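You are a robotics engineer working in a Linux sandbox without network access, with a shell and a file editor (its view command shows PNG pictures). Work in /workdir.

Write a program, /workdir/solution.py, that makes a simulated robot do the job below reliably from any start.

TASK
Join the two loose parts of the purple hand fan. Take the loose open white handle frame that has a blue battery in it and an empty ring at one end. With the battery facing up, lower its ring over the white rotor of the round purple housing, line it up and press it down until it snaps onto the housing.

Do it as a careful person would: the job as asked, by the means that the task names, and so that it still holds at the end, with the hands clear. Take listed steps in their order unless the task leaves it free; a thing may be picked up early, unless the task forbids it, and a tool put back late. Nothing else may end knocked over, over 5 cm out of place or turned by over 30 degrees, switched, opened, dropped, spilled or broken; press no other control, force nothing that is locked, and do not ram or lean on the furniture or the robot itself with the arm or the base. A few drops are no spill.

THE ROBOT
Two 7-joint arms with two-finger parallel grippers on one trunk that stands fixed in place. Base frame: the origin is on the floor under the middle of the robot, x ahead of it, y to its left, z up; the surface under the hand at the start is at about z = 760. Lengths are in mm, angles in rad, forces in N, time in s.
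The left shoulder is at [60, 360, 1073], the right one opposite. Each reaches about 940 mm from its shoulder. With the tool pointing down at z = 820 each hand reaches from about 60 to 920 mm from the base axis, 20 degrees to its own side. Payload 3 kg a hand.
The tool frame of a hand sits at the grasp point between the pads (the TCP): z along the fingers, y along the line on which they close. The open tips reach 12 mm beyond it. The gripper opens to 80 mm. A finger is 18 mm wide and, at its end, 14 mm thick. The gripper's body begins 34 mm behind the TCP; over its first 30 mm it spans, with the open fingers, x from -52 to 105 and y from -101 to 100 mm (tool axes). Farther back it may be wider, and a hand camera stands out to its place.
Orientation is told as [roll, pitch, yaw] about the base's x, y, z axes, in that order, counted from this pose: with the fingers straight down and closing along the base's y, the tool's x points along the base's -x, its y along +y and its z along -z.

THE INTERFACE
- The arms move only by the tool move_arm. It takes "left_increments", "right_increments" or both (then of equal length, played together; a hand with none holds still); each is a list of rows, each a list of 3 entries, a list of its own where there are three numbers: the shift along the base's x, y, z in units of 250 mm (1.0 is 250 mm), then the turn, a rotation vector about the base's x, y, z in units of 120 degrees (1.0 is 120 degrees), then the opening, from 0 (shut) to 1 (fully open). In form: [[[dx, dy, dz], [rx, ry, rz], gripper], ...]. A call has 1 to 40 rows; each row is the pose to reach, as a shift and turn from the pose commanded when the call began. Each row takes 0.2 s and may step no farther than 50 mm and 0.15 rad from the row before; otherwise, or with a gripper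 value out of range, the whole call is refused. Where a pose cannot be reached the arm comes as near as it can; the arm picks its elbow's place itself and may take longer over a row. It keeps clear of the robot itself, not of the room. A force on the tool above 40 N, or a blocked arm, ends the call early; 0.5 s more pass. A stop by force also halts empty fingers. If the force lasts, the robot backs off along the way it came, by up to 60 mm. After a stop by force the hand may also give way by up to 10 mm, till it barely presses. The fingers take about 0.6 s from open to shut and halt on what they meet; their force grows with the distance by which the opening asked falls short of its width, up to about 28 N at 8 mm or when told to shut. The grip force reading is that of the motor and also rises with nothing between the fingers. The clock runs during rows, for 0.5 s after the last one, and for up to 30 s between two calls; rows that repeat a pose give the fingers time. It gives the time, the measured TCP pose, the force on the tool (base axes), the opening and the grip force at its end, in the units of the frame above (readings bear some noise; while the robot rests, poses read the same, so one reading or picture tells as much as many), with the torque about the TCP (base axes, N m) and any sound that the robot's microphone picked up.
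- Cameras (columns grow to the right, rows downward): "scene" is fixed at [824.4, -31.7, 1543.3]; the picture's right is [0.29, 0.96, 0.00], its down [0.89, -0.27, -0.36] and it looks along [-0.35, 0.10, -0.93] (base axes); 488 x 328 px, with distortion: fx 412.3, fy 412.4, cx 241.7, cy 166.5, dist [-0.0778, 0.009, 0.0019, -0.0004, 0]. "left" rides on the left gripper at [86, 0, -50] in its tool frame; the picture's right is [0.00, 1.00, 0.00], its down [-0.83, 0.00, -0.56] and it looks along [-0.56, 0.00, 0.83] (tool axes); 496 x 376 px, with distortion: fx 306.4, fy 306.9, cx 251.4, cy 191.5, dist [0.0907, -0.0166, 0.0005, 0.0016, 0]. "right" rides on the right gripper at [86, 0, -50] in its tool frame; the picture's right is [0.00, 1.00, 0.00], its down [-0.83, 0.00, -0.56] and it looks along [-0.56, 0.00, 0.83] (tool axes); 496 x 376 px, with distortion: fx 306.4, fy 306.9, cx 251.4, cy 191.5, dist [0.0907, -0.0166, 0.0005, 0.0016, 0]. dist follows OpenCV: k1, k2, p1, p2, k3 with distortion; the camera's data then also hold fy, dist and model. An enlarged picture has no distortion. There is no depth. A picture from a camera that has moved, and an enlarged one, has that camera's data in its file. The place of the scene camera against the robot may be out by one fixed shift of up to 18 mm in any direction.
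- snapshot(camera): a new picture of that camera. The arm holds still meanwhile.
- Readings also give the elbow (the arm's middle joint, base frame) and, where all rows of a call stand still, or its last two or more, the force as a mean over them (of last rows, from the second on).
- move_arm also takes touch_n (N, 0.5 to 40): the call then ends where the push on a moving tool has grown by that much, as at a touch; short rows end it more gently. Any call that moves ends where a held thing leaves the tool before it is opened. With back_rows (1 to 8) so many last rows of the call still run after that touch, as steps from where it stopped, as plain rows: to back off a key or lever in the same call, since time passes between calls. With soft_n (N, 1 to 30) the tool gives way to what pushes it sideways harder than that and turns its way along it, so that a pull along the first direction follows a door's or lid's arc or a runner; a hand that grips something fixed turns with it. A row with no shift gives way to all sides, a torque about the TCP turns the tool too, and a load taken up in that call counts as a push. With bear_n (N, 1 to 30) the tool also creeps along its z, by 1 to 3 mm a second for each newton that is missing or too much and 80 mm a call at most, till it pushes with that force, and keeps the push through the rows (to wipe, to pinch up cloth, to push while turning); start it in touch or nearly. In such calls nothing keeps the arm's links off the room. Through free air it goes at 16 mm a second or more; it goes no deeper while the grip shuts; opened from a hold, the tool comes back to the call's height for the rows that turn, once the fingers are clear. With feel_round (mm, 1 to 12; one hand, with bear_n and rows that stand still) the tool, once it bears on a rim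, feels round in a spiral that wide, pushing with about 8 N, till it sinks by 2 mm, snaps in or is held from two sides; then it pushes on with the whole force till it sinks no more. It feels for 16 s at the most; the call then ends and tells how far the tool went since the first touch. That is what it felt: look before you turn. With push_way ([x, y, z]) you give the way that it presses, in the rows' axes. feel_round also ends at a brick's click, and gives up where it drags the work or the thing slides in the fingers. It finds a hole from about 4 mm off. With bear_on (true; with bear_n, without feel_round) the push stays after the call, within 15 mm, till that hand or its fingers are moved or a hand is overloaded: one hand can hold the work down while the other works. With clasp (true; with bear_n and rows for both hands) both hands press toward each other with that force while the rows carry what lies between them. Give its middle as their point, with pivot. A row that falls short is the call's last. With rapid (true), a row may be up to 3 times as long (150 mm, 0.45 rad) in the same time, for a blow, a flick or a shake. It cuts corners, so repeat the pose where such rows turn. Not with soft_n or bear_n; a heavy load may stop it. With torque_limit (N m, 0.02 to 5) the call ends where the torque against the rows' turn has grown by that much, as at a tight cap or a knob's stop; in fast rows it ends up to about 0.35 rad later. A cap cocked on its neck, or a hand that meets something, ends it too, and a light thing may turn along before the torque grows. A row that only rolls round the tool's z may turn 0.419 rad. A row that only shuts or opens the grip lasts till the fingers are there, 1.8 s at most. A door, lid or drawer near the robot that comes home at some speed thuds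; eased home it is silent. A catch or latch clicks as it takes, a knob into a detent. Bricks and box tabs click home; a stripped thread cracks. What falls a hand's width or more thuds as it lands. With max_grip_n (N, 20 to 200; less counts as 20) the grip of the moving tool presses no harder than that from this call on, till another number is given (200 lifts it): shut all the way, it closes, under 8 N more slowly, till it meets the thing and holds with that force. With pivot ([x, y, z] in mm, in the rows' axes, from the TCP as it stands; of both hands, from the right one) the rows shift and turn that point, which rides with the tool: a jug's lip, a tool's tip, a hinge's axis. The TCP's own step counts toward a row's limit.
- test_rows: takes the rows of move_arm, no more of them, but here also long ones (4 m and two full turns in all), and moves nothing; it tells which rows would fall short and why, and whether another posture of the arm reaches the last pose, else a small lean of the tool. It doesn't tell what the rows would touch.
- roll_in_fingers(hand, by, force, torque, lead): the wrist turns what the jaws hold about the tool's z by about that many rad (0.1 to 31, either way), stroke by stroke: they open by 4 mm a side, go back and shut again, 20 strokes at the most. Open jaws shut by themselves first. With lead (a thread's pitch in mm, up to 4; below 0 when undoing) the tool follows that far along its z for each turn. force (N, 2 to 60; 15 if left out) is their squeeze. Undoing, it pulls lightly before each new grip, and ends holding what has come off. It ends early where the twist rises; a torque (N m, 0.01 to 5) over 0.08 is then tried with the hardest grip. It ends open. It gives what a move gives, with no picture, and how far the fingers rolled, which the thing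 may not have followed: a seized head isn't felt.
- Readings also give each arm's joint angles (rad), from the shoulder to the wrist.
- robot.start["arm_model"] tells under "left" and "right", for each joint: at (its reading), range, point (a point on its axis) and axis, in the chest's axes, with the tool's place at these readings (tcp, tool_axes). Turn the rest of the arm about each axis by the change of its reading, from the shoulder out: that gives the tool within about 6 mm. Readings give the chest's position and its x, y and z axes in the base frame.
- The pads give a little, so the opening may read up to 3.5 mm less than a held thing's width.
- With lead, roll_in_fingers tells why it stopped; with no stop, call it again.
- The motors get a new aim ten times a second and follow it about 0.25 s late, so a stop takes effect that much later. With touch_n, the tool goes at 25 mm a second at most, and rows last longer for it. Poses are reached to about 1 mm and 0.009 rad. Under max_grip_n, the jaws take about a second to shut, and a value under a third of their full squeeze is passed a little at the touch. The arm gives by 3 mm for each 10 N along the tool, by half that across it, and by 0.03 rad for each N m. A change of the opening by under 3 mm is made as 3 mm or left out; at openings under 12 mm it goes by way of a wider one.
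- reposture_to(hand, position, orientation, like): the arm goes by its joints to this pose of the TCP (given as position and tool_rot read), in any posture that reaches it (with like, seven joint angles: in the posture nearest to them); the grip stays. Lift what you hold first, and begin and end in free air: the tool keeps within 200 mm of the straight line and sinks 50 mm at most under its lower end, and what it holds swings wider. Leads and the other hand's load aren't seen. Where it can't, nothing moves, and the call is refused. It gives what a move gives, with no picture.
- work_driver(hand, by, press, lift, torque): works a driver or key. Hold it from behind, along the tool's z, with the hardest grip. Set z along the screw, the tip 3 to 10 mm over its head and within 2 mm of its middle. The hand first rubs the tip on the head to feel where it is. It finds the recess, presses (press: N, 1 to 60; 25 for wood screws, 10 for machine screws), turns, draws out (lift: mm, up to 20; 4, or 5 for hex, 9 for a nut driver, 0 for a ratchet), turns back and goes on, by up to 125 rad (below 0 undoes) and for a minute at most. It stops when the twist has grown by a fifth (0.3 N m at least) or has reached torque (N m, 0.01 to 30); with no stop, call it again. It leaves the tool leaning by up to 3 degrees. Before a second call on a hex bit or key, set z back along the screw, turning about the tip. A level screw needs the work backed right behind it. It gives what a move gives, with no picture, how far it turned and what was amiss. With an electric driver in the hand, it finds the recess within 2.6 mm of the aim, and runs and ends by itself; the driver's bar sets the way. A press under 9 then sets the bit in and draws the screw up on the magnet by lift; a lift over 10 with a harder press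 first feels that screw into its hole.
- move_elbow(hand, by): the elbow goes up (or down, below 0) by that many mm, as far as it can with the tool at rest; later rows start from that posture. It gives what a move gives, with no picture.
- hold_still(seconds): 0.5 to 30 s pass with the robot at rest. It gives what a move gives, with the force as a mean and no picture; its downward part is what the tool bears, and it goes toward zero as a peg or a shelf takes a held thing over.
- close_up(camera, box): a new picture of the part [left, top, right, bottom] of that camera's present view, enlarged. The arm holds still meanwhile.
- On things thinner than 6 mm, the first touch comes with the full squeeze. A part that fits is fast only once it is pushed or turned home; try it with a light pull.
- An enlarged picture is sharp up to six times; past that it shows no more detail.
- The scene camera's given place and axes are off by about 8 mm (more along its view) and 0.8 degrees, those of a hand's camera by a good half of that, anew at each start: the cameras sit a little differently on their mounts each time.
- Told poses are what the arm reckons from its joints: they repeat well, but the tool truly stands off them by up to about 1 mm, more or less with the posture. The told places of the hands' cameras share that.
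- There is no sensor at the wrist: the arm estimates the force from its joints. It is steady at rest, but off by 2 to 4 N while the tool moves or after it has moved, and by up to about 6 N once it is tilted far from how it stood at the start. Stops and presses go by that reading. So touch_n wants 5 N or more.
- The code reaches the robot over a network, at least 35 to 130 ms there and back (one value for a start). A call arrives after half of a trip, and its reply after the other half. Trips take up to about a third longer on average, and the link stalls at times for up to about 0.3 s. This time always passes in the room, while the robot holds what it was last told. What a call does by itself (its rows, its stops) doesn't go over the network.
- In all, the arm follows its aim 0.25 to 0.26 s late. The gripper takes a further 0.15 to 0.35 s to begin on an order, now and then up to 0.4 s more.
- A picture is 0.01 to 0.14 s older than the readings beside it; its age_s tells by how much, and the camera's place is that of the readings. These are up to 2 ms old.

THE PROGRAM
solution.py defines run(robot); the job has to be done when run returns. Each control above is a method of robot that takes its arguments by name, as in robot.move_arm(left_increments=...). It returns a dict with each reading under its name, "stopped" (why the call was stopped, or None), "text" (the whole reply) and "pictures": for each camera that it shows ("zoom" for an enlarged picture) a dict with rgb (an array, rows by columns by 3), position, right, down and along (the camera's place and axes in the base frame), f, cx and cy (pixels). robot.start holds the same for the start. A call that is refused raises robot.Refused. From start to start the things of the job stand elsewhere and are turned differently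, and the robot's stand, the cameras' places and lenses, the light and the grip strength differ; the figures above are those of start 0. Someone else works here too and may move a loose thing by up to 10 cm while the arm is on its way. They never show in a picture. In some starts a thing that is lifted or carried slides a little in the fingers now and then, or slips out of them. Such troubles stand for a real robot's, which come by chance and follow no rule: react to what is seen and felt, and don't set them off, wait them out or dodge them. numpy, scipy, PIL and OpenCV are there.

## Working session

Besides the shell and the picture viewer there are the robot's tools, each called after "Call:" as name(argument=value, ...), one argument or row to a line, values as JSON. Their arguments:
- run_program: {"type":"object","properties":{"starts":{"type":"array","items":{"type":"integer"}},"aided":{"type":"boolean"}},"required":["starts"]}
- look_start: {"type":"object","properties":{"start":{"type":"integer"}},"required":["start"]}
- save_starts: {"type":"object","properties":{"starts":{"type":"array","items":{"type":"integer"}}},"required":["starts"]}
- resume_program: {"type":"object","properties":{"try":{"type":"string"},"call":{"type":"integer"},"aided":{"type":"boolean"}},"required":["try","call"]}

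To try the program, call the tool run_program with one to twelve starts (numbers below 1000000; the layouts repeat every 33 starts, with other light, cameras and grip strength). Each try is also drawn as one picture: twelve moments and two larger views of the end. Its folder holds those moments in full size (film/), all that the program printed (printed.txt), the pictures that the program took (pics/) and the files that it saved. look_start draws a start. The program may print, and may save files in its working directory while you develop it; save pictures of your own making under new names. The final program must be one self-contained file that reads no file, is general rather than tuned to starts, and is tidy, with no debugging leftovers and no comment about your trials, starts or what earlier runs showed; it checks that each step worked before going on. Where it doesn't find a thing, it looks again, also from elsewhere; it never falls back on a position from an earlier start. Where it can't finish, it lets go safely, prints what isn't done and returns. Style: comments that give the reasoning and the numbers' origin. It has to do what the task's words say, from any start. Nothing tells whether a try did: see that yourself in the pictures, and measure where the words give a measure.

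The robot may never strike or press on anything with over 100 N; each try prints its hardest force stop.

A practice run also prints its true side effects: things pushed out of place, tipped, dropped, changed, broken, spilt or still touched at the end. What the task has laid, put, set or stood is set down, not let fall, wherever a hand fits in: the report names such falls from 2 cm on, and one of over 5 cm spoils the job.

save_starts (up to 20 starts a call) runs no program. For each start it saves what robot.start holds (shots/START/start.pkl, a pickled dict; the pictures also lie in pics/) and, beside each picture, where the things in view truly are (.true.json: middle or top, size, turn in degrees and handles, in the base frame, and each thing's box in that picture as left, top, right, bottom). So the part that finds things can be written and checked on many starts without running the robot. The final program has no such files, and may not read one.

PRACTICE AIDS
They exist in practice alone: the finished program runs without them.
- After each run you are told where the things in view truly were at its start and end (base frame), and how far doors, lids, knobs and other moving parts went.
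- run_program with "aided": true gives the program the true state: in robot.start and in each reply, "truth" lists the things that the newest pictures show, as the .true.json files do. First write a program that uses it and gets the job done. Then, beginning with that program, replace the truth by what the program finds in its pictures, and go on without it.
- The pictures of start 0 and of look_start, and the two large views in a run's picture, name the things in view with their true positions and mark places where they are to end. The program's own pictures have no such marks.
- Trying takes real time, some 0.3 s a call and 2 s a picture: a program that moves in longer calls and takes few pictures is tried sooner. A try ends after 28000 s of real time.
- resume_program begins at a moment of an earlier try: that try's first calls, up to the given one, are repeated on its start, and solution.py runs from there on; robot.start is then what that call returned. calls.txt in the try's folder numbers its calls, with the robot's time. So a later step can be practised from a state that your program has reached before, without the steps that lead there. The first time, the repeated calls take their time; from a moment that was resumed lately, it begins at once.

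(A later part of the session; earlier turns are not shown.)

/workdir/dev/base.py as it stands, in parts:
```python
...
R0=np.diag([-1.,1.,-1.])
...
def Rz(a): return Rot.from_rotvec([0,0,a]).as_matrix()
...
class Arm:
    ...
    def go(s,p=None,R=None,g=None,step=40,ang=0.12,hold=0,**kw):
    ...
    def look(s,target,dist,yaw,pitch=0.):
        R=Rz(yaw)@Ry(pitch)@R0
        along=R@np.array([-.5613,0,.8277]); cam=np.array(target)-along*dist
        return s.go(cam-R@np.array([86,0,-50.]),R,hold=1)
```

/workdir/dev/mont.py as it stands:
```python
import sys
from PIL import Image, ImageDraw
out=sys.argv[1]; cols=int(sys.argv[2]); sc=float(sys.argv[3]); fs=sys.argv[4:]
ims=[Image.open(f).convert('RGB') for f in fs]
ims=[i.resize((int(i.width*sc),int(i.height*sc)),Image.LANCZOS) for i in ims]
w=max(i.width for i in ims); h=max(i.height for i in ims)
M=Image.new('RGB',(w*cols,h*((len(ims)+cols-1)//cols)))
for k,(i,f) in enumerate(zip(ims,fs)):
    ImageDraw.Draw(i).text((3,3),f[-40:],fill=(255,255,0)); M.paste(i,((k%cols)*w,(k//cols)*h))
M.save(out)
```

View /workdir/dev/m.png

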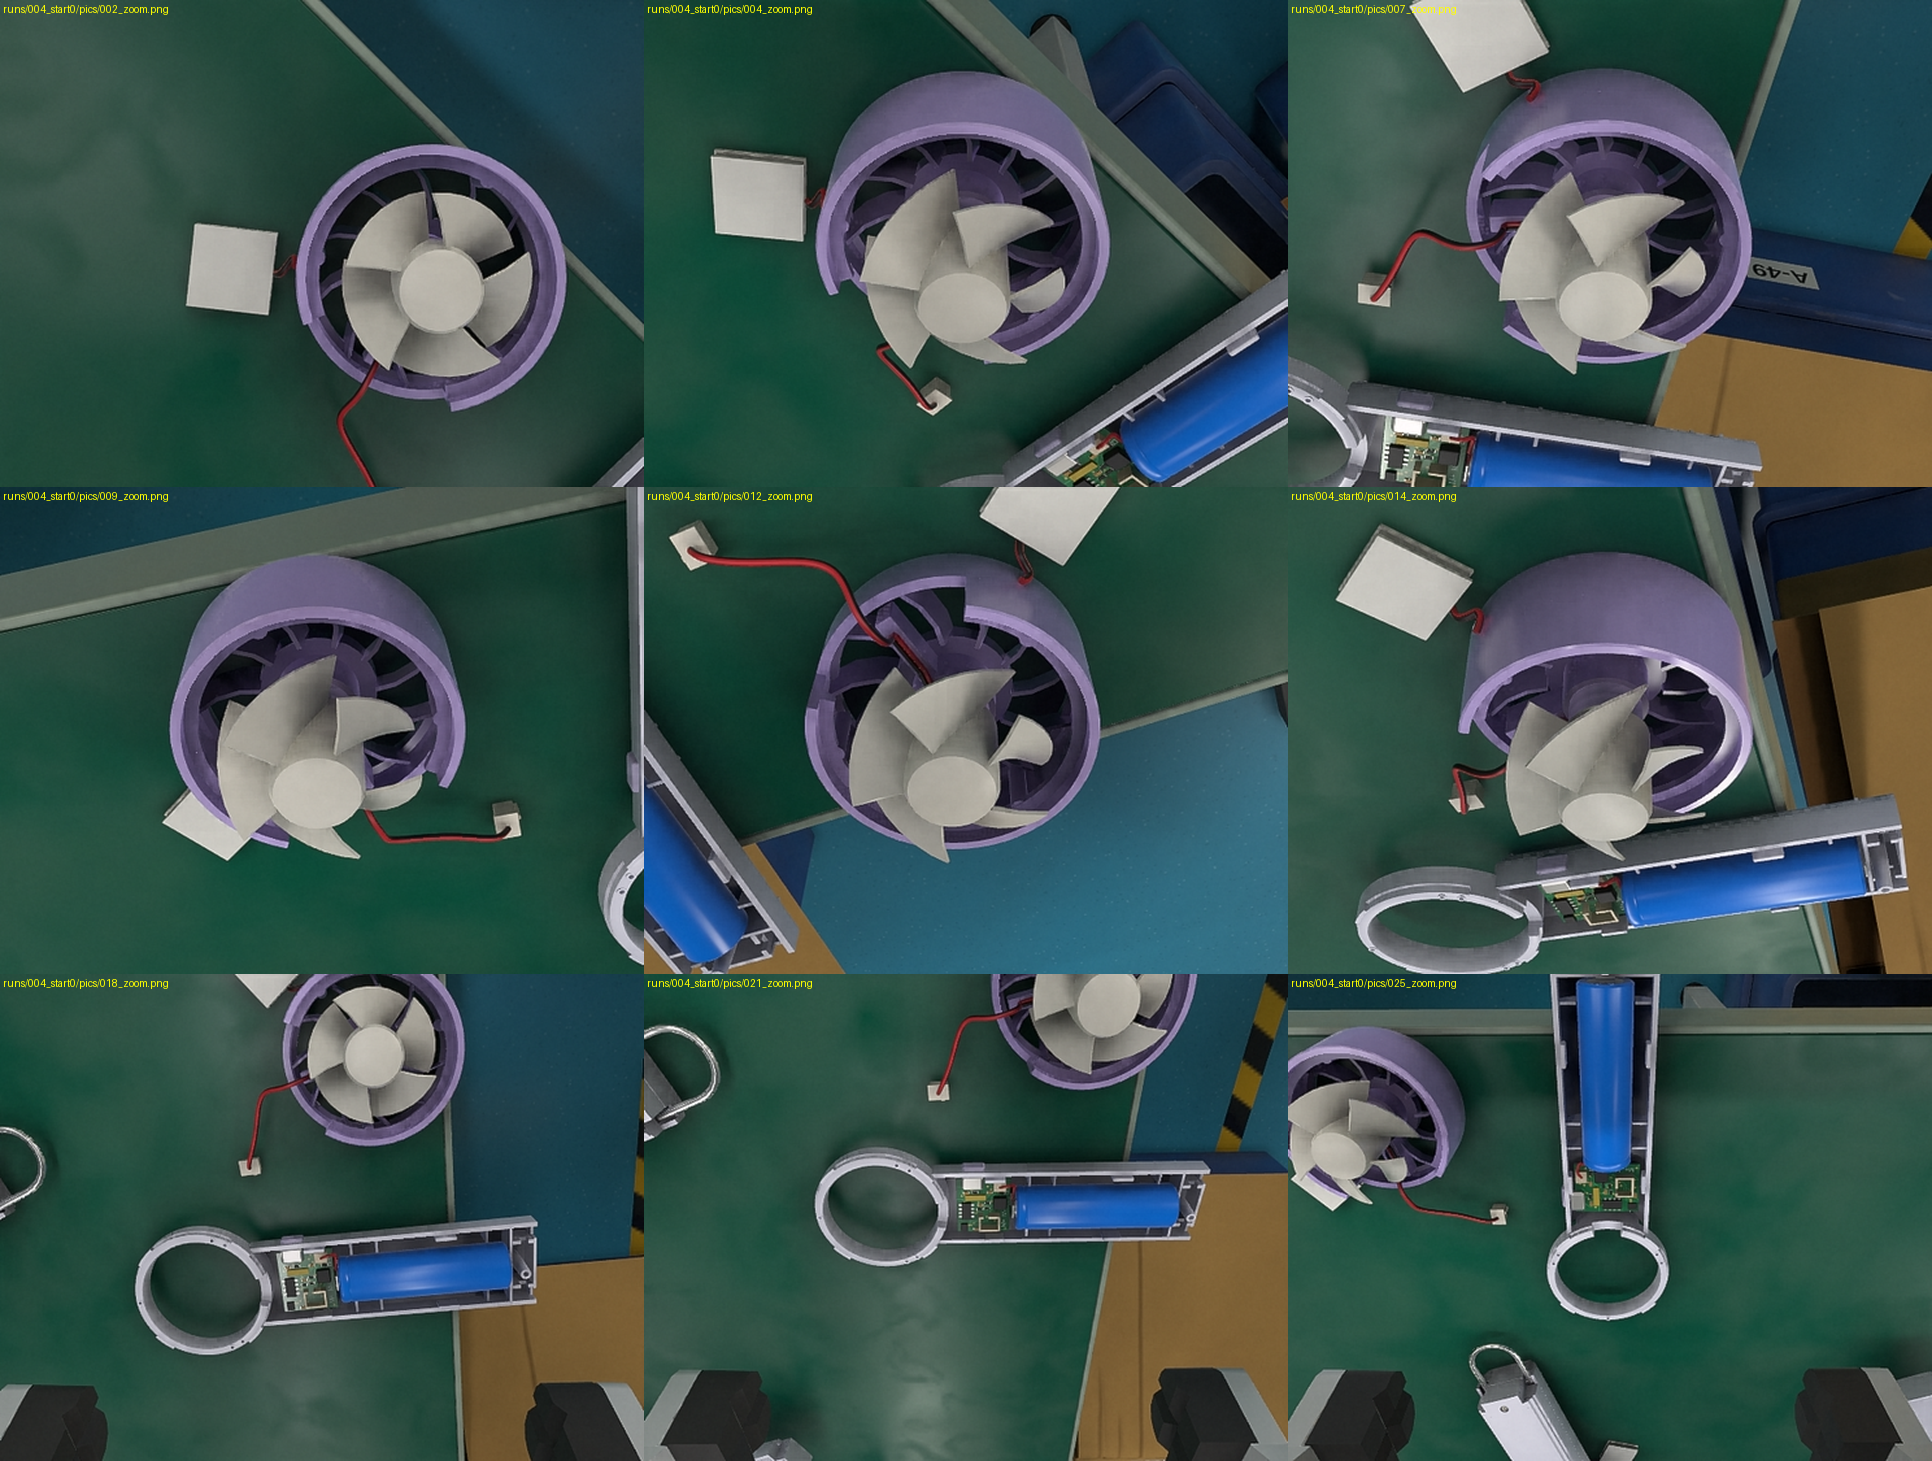

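```bash
cd /workdir; cat dev/base.py > solution.py; cat >> solution.py <<'E'
def run(robot):
    a=Arm(robot,'left')
    F=np.array([793,-58,775.])
    def z(T,half):
        rep=robot.snapshot(camera=a.side); p=rep['pictures'][a.side]
        d=T-p['position']; Z=d@p['along']; u=p['cx']+p['f']*(d@p['right'])/Z; v=p['cy']+p['f']*(d@p['down'])/Z
        w=p['f']*half/Z
        robot.close_up(camera=a.side,box=[int(u-w*1.32),int(v-w),int(u+w*1.32),int(v+w)])
    for yaw,pitch,dist in [(-0.78,0,150),(0.2,-0.5,170),(-0.78,-0.6,170),(-1.8,-0.5,170),(-3.0,0.0,150)]:
        rep=a.look(F,dist,yaw,pitch)
        z(F,36)
    a.go(a.p+[0,0,50])
    F=np.array([733,3,775.])
    for yaw,pitch,dist in [(-2.35,0,170),(-0.78,-0.5,170),(0.78,-0.5,190),(0.78,0.4,170)]:
        rep=a.look(F,dist,yaw,pitch)
        z(F,45)
    a.go([600,250,1000],R0)
    a=Arm(robot,'right')
    F=np.array([915,-201,790.])
    for yaw,pitch,dist in [(0,-0.5,190),(0.9,-0.6,170)]:
        rep=a.look(F,dist,yaw,pitch)
        z(F,50)
    a.go(a.p+[0,0,50])
    F=np.array([682,-66,780.])
    for yaw,pitch,dist in [(0.5,-0.6,190),(1.6,-0.5,170),(2.6,-0.3,150)]:
        rep=a.look(F,dist,yaw,pitch)
        z(F,36)
E
```

```text
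(no output)
```

Call:
run_program(
  starts=[0],
  aided=true,
)

```text
start 0: the program ran to its end; ended at 41 s after 45 calls; force stops 0; side effects: none; picture: runs/005_start0/film.png
truly, at the start (base frame, mm): motor housing middle [682.0, -66.0, 773.0], turned 59.0 degrees; square hanging loop middle [593.0, -262.0, 761.0], turned 159.0 degrees; fan rotor middle [682.0, -66.0, 793.0], turned to 0.0 degrees (shut 0.0, open 360.0); cooling plate middle [682.0, -111.0, 762.0], turned -7.0 degrees; screw tray middle [709.0, -396.0, 773.0], turned -131.0 degrees; motor lead middle [721.0, -80.0, 775.0]; screw tray middle [634.0, -443.0, 773.0], turned -129.0 degrees; round hanging loop middle [800.0, -147.0, 769.0], turned -115.0 degrees; motor plug middle [743.0, -74.0, 763.0], turned 47.0 degrees; fan button middle [755.0, -44.0, 768.0], slid to -0.0 (shut 0.0, open 1.0); handle frame middle [879.0, -185.0, 781.0], turned -115.0 degrees; rear shell middle [879.0, -185.0, 793.0], turned -115.0 degrees; handle frame middle [757.0, -22.0, 771.0], turned -135.0 degrees; battery cell middle [733.0, 3.0, 772.0], turned -135.0 degrees; fan rotor middle [924.0, -206.0, 796.0], turned to -0.0 degrees (shut 0.0, open 360.0); hand fan middle [927.0, -207.0, 776.0], turned -115.0 degrees
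truly, at the end (base frame, mm): motor housing middle [682.0, -66.0, 773.0], turned 59.0 degrees; fan rotor middle [682.0, -66.0, 793.0], turned to 0.0 degrees (shut 0.0, open 360.0); motor lead middle [721.0, -80.0, 775.0]; cooling plate lead middle [681.0, -98.0, 765.0]; cooling plate middle [682.0, -111.0, 762.0], turned -7.0 degrees; motor plug middle [743.0, -74.0, 763.0], turned 47.0 degrees; fan button middle [755.0, -44.0, 768.0], slid to -0.0 (shut 0.0, open 1.0); handle frame middle [757.0, -22.0, 771.0], turned -135.0 degrees; battery cell middle [733.0, 3.0, 772.0], turned -135.0 degrees; screw tray middle [709.0, -396.0, 773.0], turned -131.0 degrees; long carton flap middle [664.0, 336.0, 648.0], turned to 215.6 degrees (shut 0.0, open 180.0); screw tray middle [634.0, -443.0, 773.0], turned -129.0 degrees; outer carton flap middle [672.0, 333.0, 622.0], turned to 213.6 degrees (shut 0.0, open 180.0); rear shell middle [845.0, 445.0, 663.0], turned 135.0 degrees; rear shell middle [772.0, 516.0, 663.0], turned 135.0 degrees
truly, parts that move: fan rotor turns from 0 (shut) to 360 (open) degrees: 0 at the start, 0 to 0 on the way, 0 at the end; fan button slides from 0 (shut) to 1 (open) mm: -0 at the start, -0 to -0 on the way, -0 at the end; fan rotor turns from 0 (shut) to 360 (open) degrees: -0 at the start, -0 to -0 on the way, -0 at the end; fan rotor turns from 0 (shut) to 360 (open) degrees: 0 at the start, 0 to 0 on the way, 0 at the end; long carton flap turns from 0 (shut) to 180 (open) degrees: 215.6 at the start, 215.6 to 215.6 on the way, 215.6 at the end; outer carton flap turns from 0 (shut) to 180 (open) degrees: 213.6 at the start, 213.6 to 213.6 on the way, 213.6 at the end
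oached as far as the arm can: row 9 (row 9: the arm is stretched; short by 3.0 mm and 0.035 rad)
right_position: [592.6, -246.4, 1032.9]
right_tool_rot: [0.0, 0.0, 0.0]
right_ft_force: [-0.5, 1.2, -0.9]
right_moment: [-0.05, -0.03, -0.01]
right_finger_gap: 79.9
right_grasp_force: 0.1
right_joint angles: [0.129, 0.031, 0.082, 2.133, -0.003, 0.977, 0.213]
right_elbow: [150.1, -341.9, 1385.9]
left joints allow a turn about the tool's z of: [2.269, -3.491]
chest position: [-0.1, -0.1, 1072.8]
chest axes: [[1.0, 0.0, 0.0], [0.0, 1.0, 0.0001], [0.0, -0.0001, 1.0]]
SHORT None [791.21306354 -58.25472161 849.155     ] [799.8  -9.  849.7] time: 11.8
left_position: [799.8, -9.0, 849.7]
left_tool_rot: [0.016, -0.49, -1.787]
left_ft_force: [-0.2, 1.5, 1.9]
left_moment: [-0.1, 0.03, 0.1]
left_finger_gap: 79.9
left_grasp_force: 0.0
left_joint angles: [0.168, 1.468, 0.815, 0.449, -0.34, 1.243, -1.421]
left_elbow: [365.9, 247.0, 1049.0]
left hand out of reach, approached as far as the arm can: row 1 (row 1: the arm is stretched; short by 4.0 mm and 0.087 rad)
right_position: [592.7, -246.3, 1032.9]
right_tool_rot: [0.0, 0.0, 0.0]
right_ft_force: [-0.3, 1.3, -0.8]
right_moment: [-0.06, -0.02, 0.0]
right_finger_gap: 79.9
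right_grasp_force: 0.0
right_joint angles: [0.129, 0.031, 0.082, 2.133, -0.003, 0.977, 0.213]
right_elbow: [150.0, -340.9, 1386.0]
left joints allow a turn about the tool's z of: [2.269, -3.491]
chest position: [-0.0, 0.0, 1072.8]
chest axes: [[1.0, 0.0, 0.0], [0.0, 1.0, 0.0], [0.0, 0.0, 1.0]]
SHORT None [683.56018007 -45.90891225 859.23343924] [684.7 -35.1 857.8] time: 21.9
left_position: [684.7, -35.1, 857.8]
left_tool_rot: [0.0, -0.505, 0.59]
left_ft_force: [2.5, 0.0, -0.4]
left_moment: [-0.05, 0.17, 0.13]
left_finger_gap: 79.9
left_grasp_force: 0.1
left_joint angles: [1.143, 0.909, -0.635, 1.541, -0.005, 0.672, 1.344]
left_elbow: [224.9, 116.1, 1214.9]
left hand out of reach, approached as far as the arm can: row 12 (row 12: the arm would meet the other arm; short by 4.0 mm and 0.07 rad)
right_position: [592.7, -246.4, 1032.9]
right_tool_rot: [0.0, 0.0, 0.0]
right_ft_force: [-1.7, 1.4, -0.1]
right_moment: [-0.29, -0.22, -0.08]
right_finger_gap: 79.9
right_grasp_force: 0.0
right_joint angles: [0.129, 0.031, 0.082, 2.133, -0.003, 0.977, 0.213]
right_elbow: [150.0, -342.0, 1385.7]
left joints allow a turn about the tool's z of: [5.411, -0.349]
chest position: [-0.0, -0.1, 1072.8]
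chest axes: [[1.0, -0.0001, 0.0], [0.0001, 1.0, 0.0001], [0.0, -0.0001, 1.0]]
```

```bash
cd /workdir; ls runs/005_start0/pics/*zoom*.png; f=(runs/005_start0/pics/*zoom*.png); python3 dev/mont.py dev/m.png 3 1.3 ${f[@]:0:9}; python3 dev/mont.py dev/m2.png 3 1.3 ${f[@]:9:9}
```

```text
runs/005_start0/pics/003_zoom.png
runs/005_start0/pics/007_zoom.png
runs/005_start0/pics/010_zoom.png
runs/005_start0/pics/014_zoom.png
runs/005_start0/pics/017_zoom.png
runs/005_start0/pics/021_zoom.png
runs/005_start0/pics/025_zoom.png
runs/005_start0/pics/028_zoom.png
runs/005_start0/pics/032_zoom.png
runs/005_start0/pics/036_zoom.png
runs/005_start0/pics/040_zoom.png
runs/005_start0/pics/044_zoom.png
runs/005_start0/pics/048_zoom.png
runs/005_start0/pics/051_zoom.png
```

View /workdir/dev/m.png

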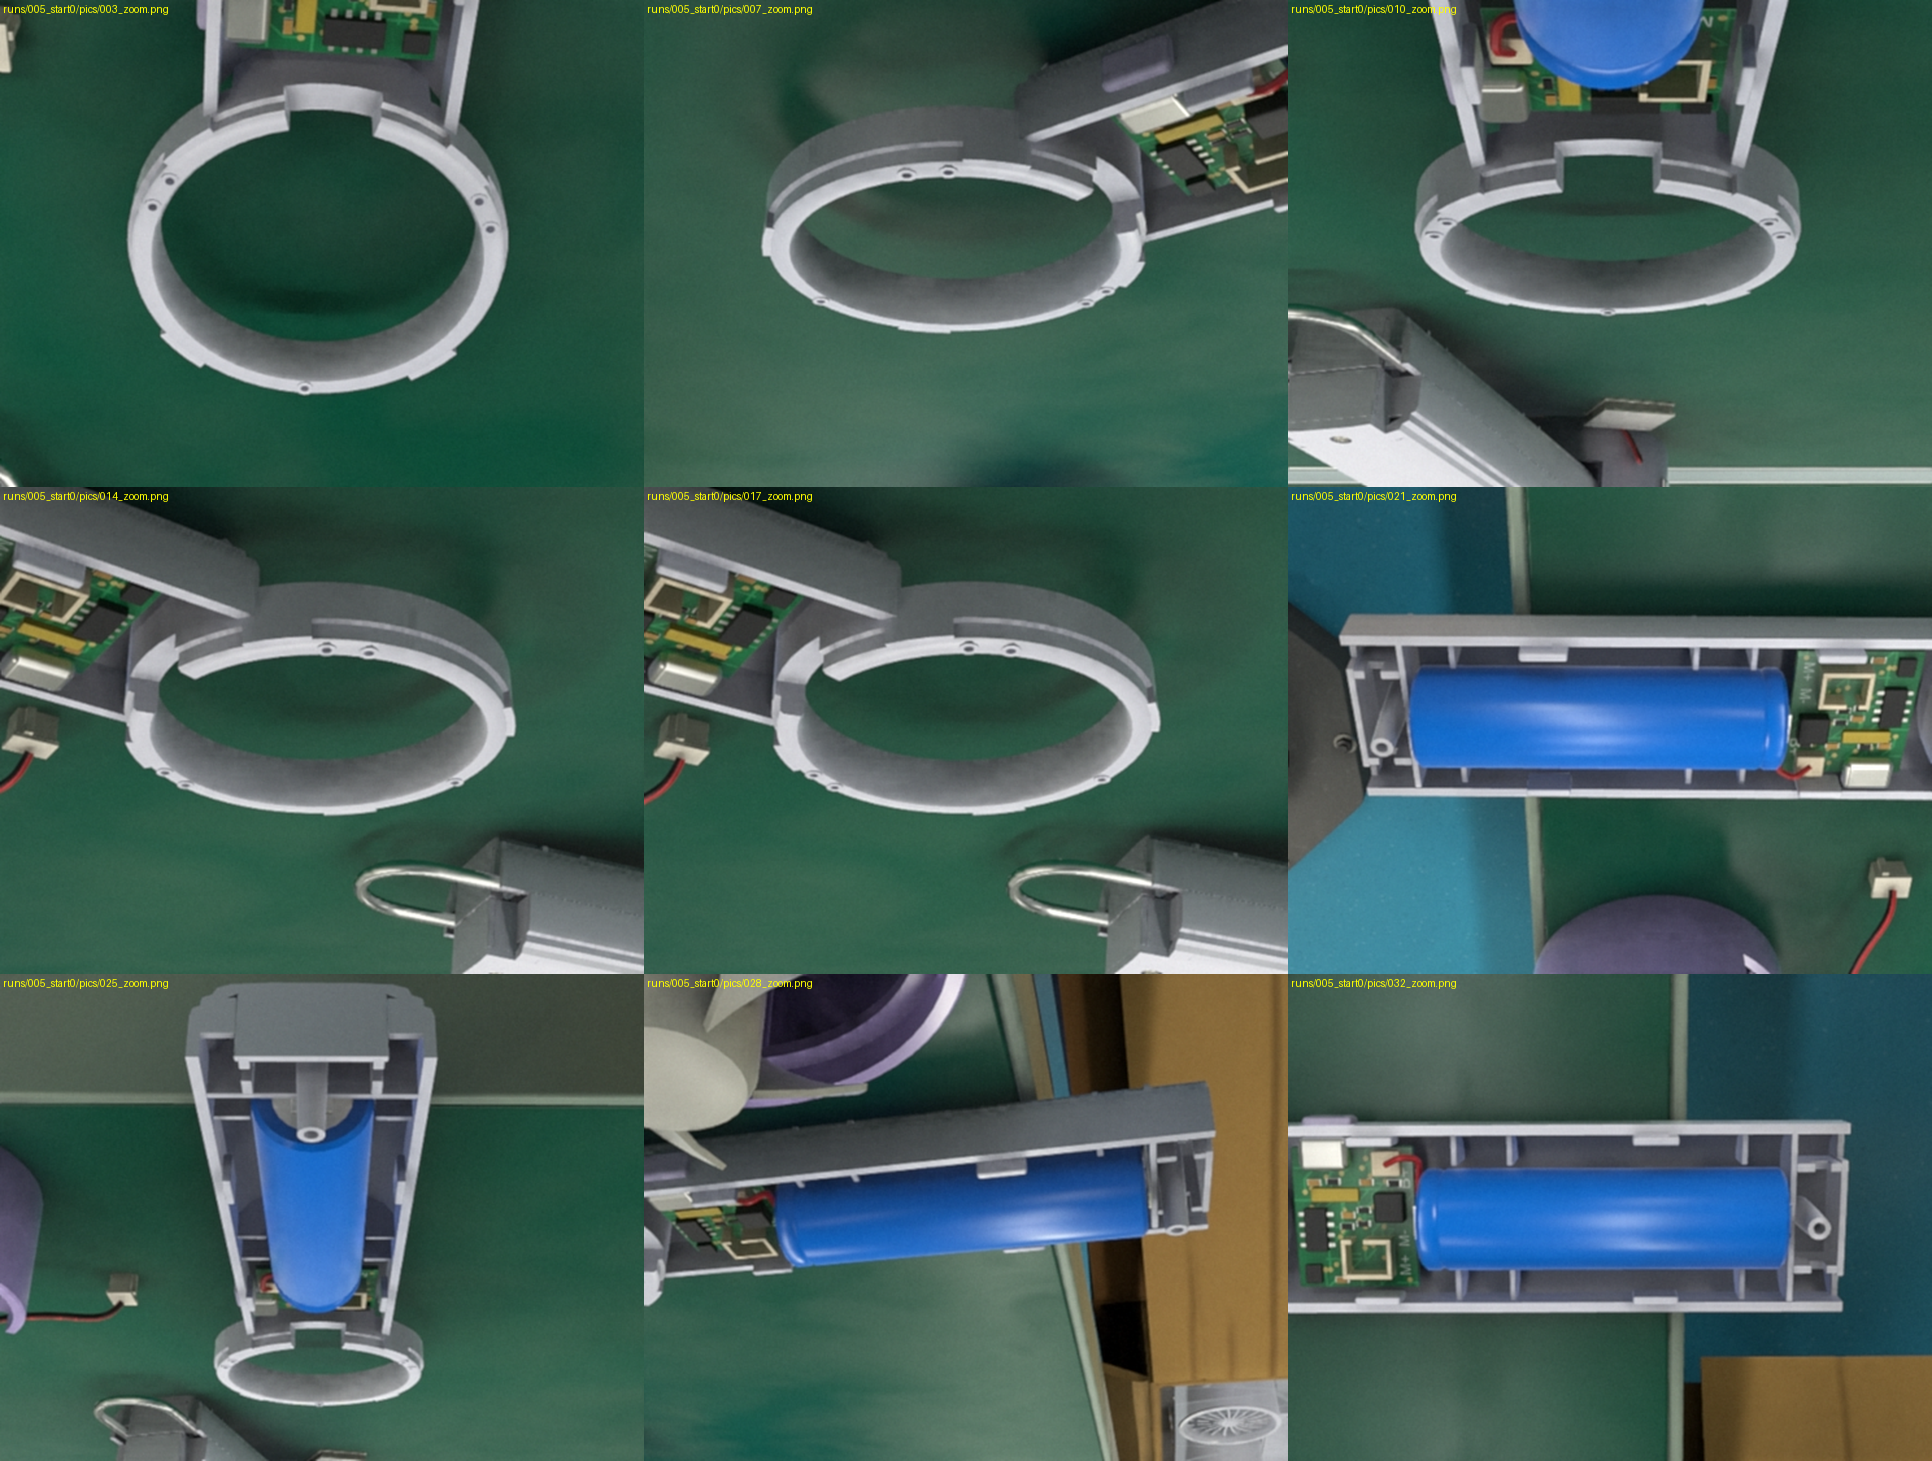

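View /workdir/dev/m2.png

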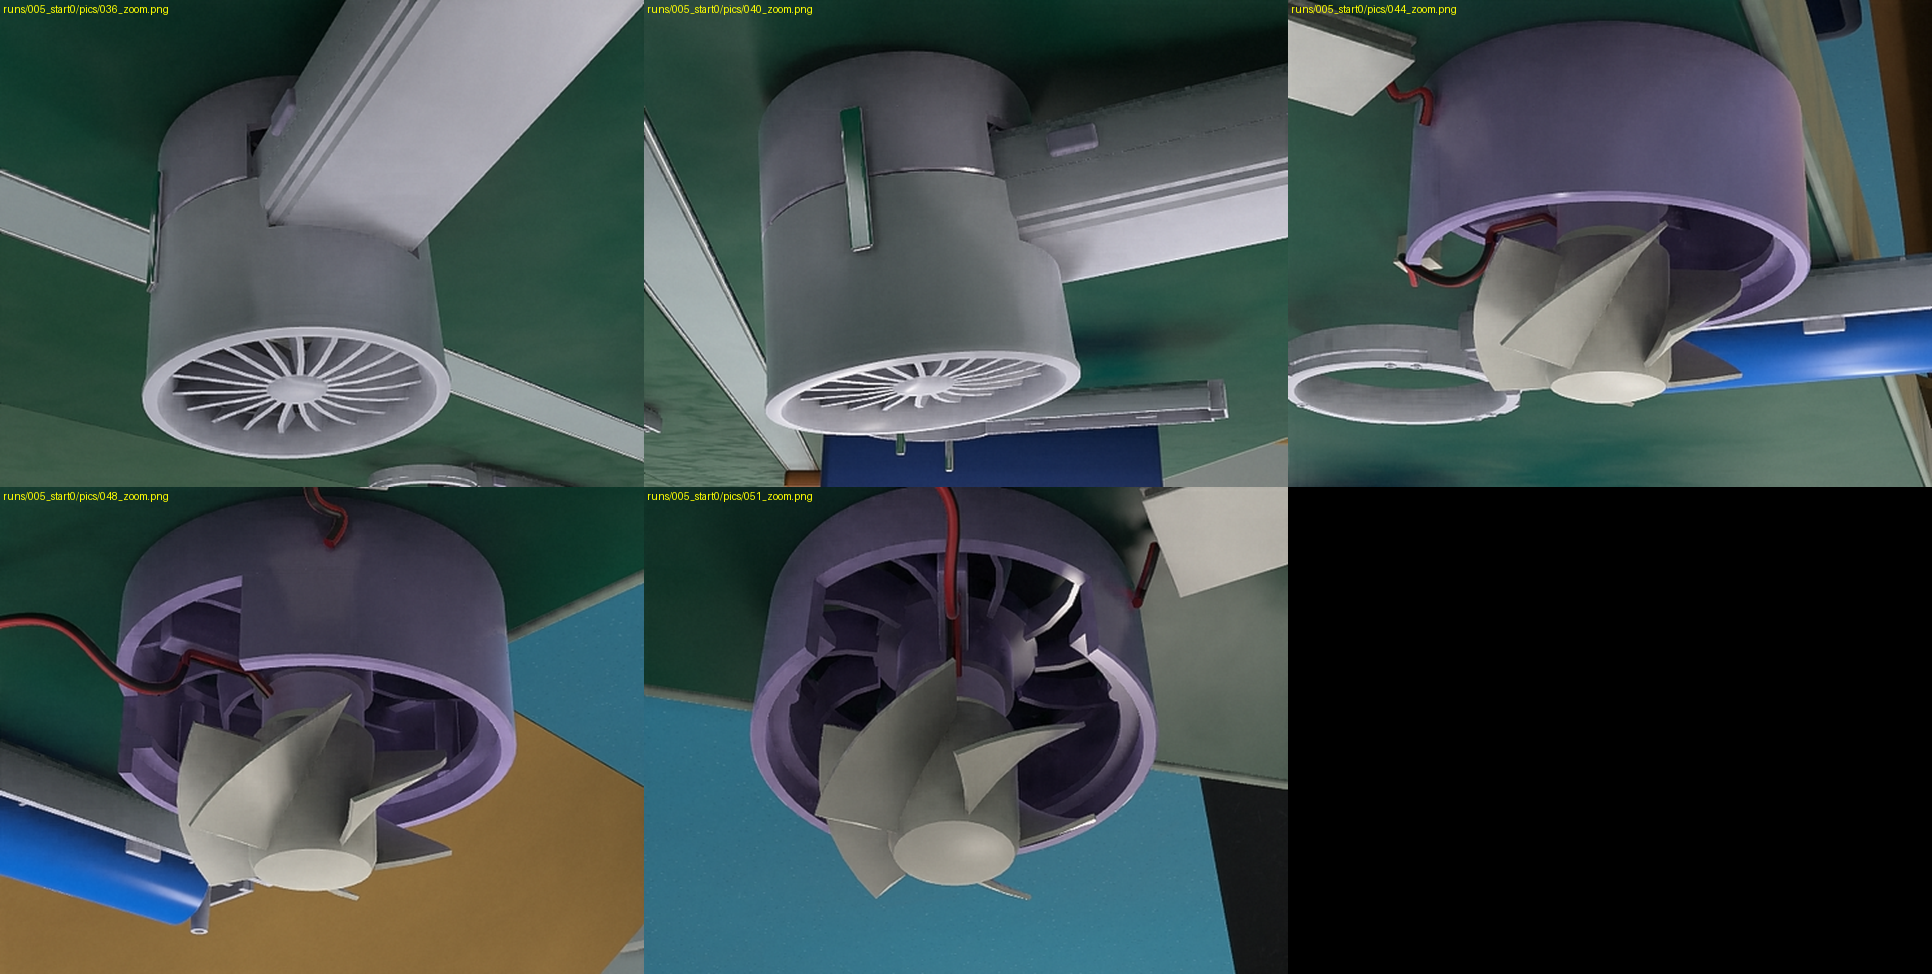

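```bash
cd /workdir; cat runs/005_start0/pics/003_zoom.json; echo; cat > dev/tri.py <<'E'
import json,numpy as np
from scipy.optimize import least_squares
from scipy.spatial.transform import Rotation as Rot
D='runs/005_start0/pics/'
obs={
 '003':((0,0),dict(A1=(170,181),A2=(152,207),B1=(479,202),B2=(490,229),C=(304,388),WA=(204,115),WB=(457,133))),
 '007':((644,0),dict(A1=(948,172),A2=(907,175),B1=(1107,291),B2=(1086,303),C=(821,301),WA=(1027,138))),
 '010':((1288,0),dict(A1=(1447,223),A2=(1434,236),B1=(1769,223),B2=(1781,235),C=(1608,311),WA=(1473,167),WB=(1746,167))),
 '014':((0,487),dict(B1=(327,650),B2=(369,653),A1=(165,772),A2=(186,785),C=(456,782),WB=(250,614))),
 '021':((1288,487),dict(TB=(1340,637),TA=(1367,796),P=(1382,746))),
 '025':((0,974),dict(TA=(186,1057),TB=(437,1057),P=(311,1134),C=(319,1403))),
 '028':((644,974),dict(TA=(1215,1131),P=(1177,1229))),
 '032':((1288,974),dict(TA=(1850,1122),TB=(1842,1311),P=(1819,1228))),
}
cams={k:json.load(open(D+k+'_zoom.json')) for k in obs}
names=sorted({n for o in obs.values() for n in o[1]})
def proj(c,off,P):
    A=np.array([c['right'],c['down'],c['along']]); q=A@(P-np.array(c['position']))
    q=Rot.from_rotvec(off[3:]).apply(q-off[:3])
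    return np.array([c['cx']+c['f']*q[0]/q[2],c['cy']+c['f']*q[1]/q[2]])
def res(x):
    r=[]
    for k,(o,pts) in obs.items():
        for n,uv in pts.items():
            i=names.index(n); r+=list(proj(cams[k],x[:6],x[6+3*i:9+3*i])-((np.array(uv)-o+.5)/1.3-.5))
    return np.r_[r,x[:3]/4,x[3:6]/0.008]
x0=np.r_[np.zeros(6),np.tile([770,-30,775.],len(names))]
s=least_squares(res,x0); print(s.x[:6],np.std(s.fun))
c=np.array([793.4,-58.4,760]); u=np.array([-1,1,0])/2**.5; v=np.cross([0,0,1],u)
for i,n in enumerate(names):
    P=s.x[6+3*i:9+3*i]-c; print(n,np.round([P@u,P@v,P[2]],2))
np.save('dev/off005.npy',s.x[:6])
E
python3 dev/tri.py
```

```text
{"position": [699.1, 21.4, 921.1], "right": [0.6453, 0.764, -0.0033], "down": [0.6336, -0.5326, 0.5612], "along": [0.4269, -0.3643, -0.8277], "f": 998.9, "cx": 247.7, "cy": 89.3, "age_s": 0.039}
[ 1.14171972 -0.54189763  3.87153282  0.00398876 -0.00591623  0.00420641] 0.5405792432537476
A1 [13.06 19.99 16.97]
A2 [ 8.34 22.28 17.  ]
B1 [ 13.47 -22.52  16.9 ]
B2 [  8.75 -24.82  16.79]
C [-25.2   -1.73  16.74]
P [123.99  -0.94  20.84]
TA [130.47  16.46  12.82]
TB [130.78 -18.09  12.7 ]
WA [22.04 15.96 13.09]
WB [ 21.96 -18.49  12.73]
```

```bash
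cd /workdir; cat > dev/ov.py <<'E'
import json,numpy as np,cv2,sys
from scipy.spatial.transform import Rotation as Rot
from scipy.ndimage import map_coordinates, gaussian_filter
from scipy.optimize import least_squares
D='runs/005_start0/pics/'
off=np.load('dev/off005.npy')
def proj(c,off,P):
    A=np.array([c['right'],c['down'],c['along']]); q=(P-np.array(c['position']))@A.T
    q=Rot.from_rotvec(off[3:]).apply(q-off[:3])
    return np.stack([c['cx']+c['f']*q[:,0]/q[:,2],c['cy']+c['f']*q[:,1]/q[:,2]],1)
c0=np.array([793.4,-58.4,760]); u=np.array([-1,1,0])/2**.5; v=np.cross([0,0,1],u); B=np.array([u,v,[0,0,1]])
def W(P): return (P+[-0.1,-1.2,0])@B+c0
t=np.linspace(0,2*np.pi,120)
def circ(r,z): return np.stack([r*np.cos(t),r*np.sin(t),z+0*t],1)
curves=[(circ(23.0,16.6),(0,0,255)),(circ(26.0,16.6),(0,255,255)),(circ(27,6.6),(255,0,255)),(circ(23,6.6),(255,255,0))]
ims=[]
for k in ['003','007','010','014']:
    c=json.load(open(D+k+'_zoom.json')); im=cv2.imread(D+k+'_zoom.png'); S=2
    im=cv2.resize(im,None,fx=S,fy=S,interpolation=cv2.INTER_CUBIC)
    for P,col in curves:
        for p in proj(c,off,W(P)): cv2.circle(im,tuple(np.round((p+.5)*S-.5).astype(int)),1,col,-1)
    ims.append(cv2.resize(im,(992,752)))
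cv2.imwrite('dev/m.png',np.vstack([np.hstack(ims[:2]),np.hstack(ims[2:])]))
E
python3 dev/ov.py
```

```text
(no output)
```

View /workdir/dev/m.png

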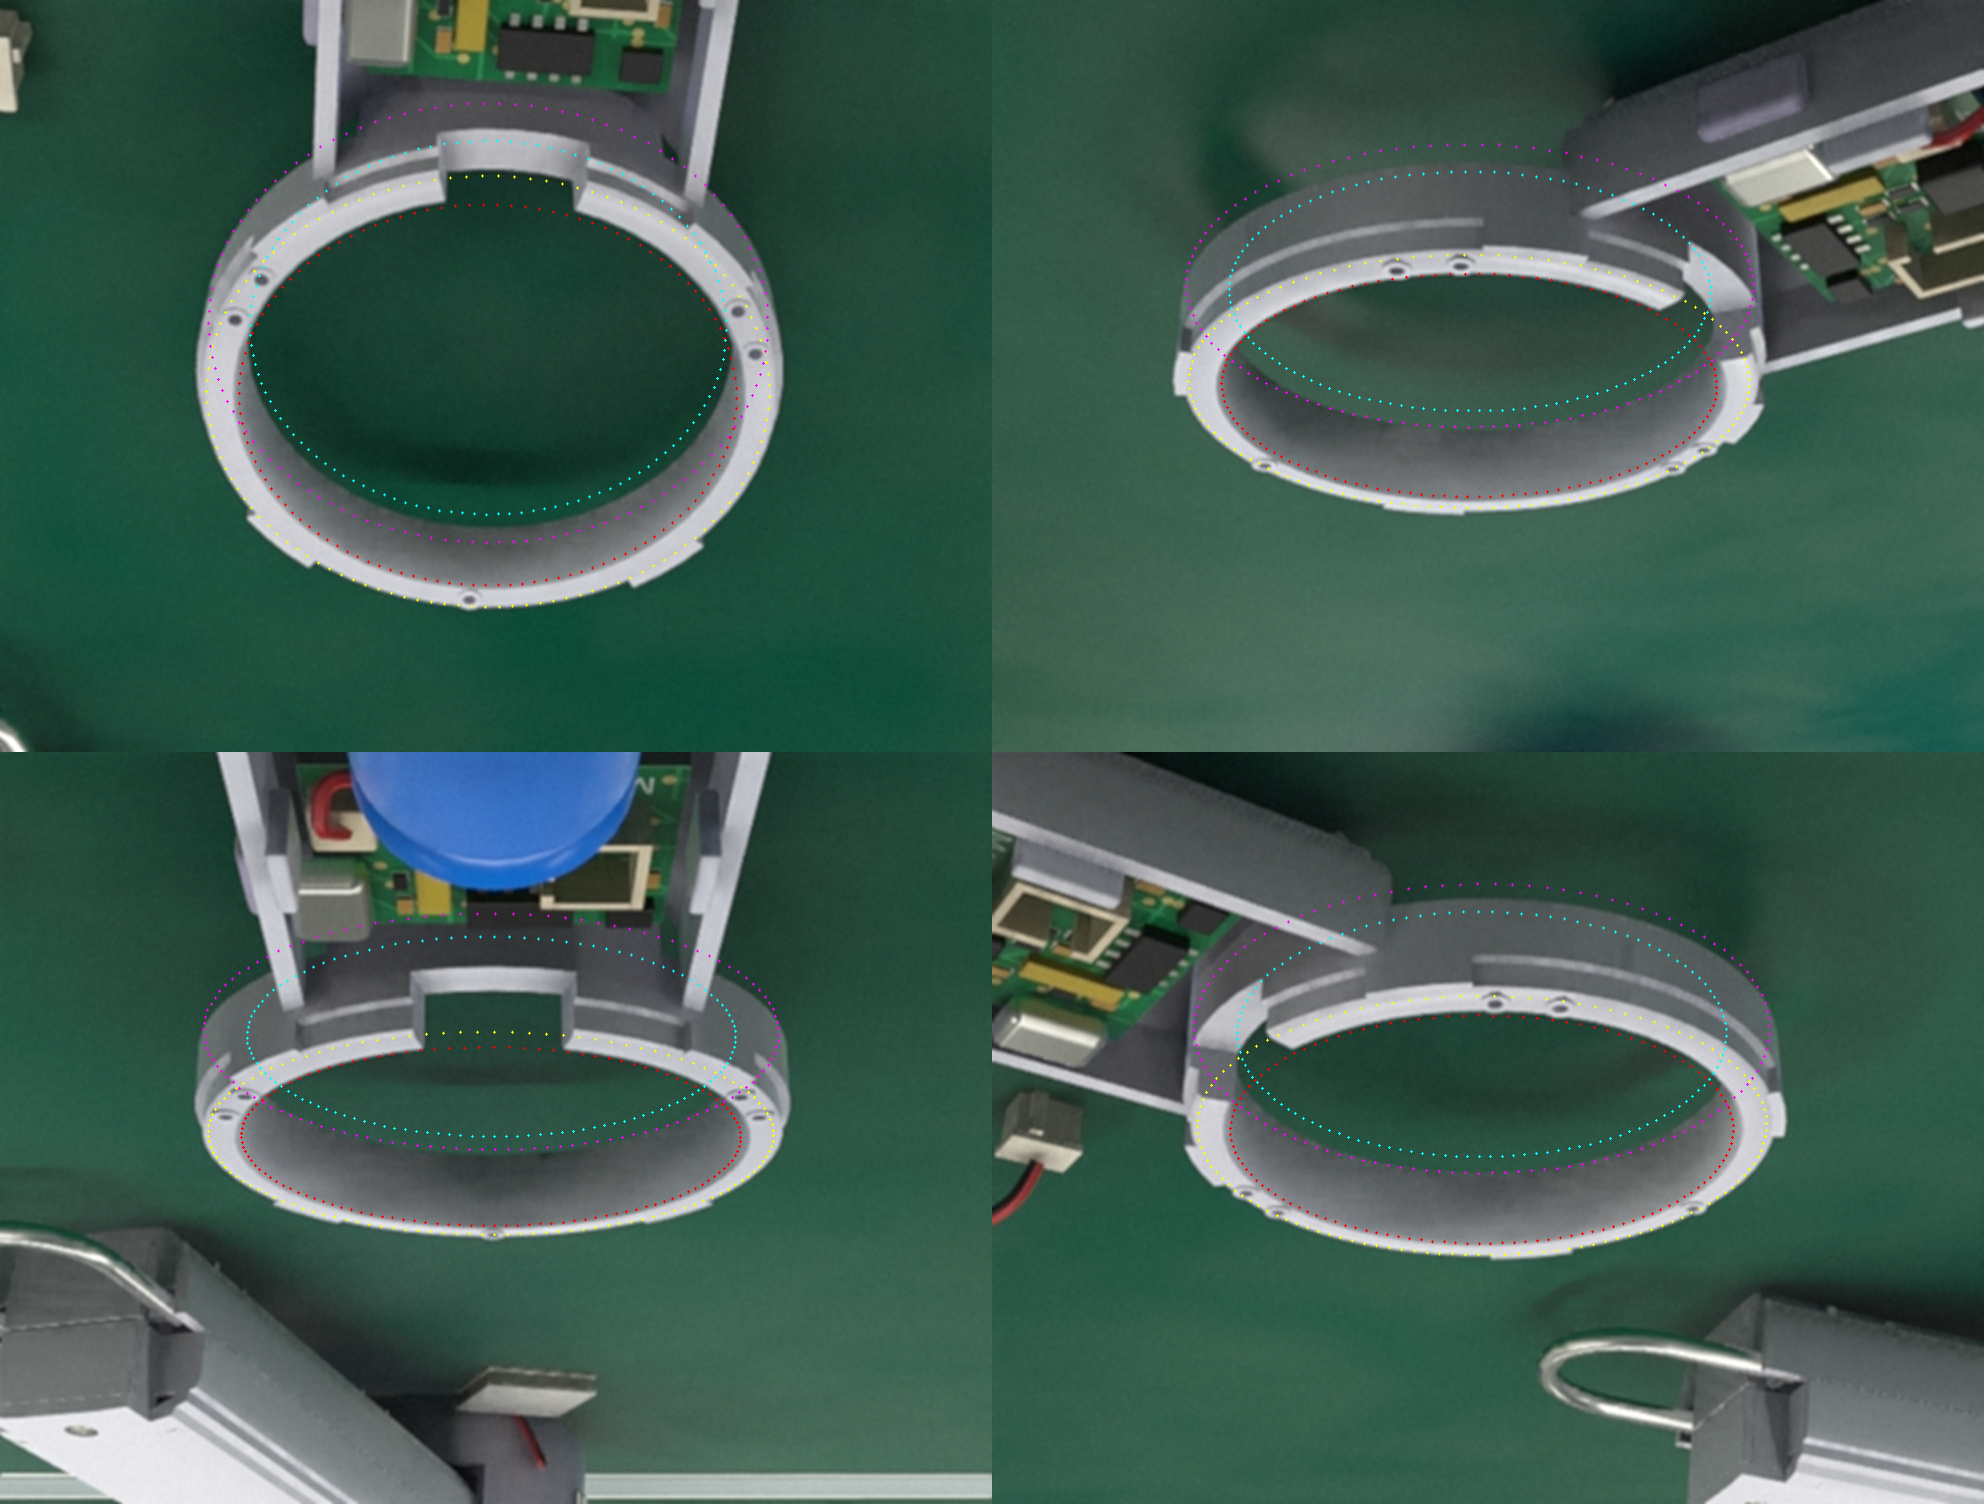

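```bash
cd /workdir; cat dev/base.py > solution.py; cat >> solution.py <<'E'
def tr(rep,names=('motor housing','handle frame')):
    for t in rep.get('truth') or []:
        if t['name'] in names and t['centre'][0]<860: print('   ',t['name'],t['centre'],t['yaw'],t['tilt'],t['foot_top_z'])
def st(rep,s='right'):
    print(rep['time'],rep[s+'_position'],rep[s+'_tool_rot'],'F',rep[s+'_ft_force'],'M',rep[s+'_moment'],'gap',rep[s+'_finger_gap'],rep[s+'_grasp_force'],rep['stopped'],[k for k in rep if 'sound' in k or 'heard' in k], [l for l in rep['text'].split('\n') if not l.startswith(('left','right_','chest','time','right joints'))])
def run(robot):
    a=Arm(robot,'right'); l=Arm(robot,'left')
    l.go([450,400,1050])
    ring=np.array([793.4,-58.4,760]); U=56
    psi=np.radians(135); u=np.array([np.cos(psi),np.sin(psi),0])
    G=ring+U*u
    a.go(G+[0,0,90],Rz(psi)@R0,g=0.68)
    robot.snapshot(camera='right')
    st(a.go(G+[0,0,13.5],step=10,hold=1))
    robot.snapshot(camera='right')
    st(a.go(g=0,hold=5))
    robot.snapshot(camera='right')
    st(a.go(G+[0,0,75],step=15))
    tr(robot.snapshot(camera='right'))
    psi=np.radians(-31); u=np.array([np.cos(psi),np.sin(psi),0])
    H=np.array([682,-66,760.]); G=H+U*u
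    st(a.go(G+[0,0,75],Rz(psi)@R0,hold=1))
    tr(robot.snapshot(camera='right'))
    st(a.go(G+[0,0,45],step=8,hold=1))
    tr(robot.snapshot(camera='right'))
    st(a.go(G+[0,0,35],step=4,hold=1))
    tr(robot.snapshot(camera='right'))
    for z in np.arange(34,18,-1.):
        st(a.go(G+[0,0,z],hold=2))
        tr(robot.snapshot(camera='right'))
E
```

```text
(no output)
```

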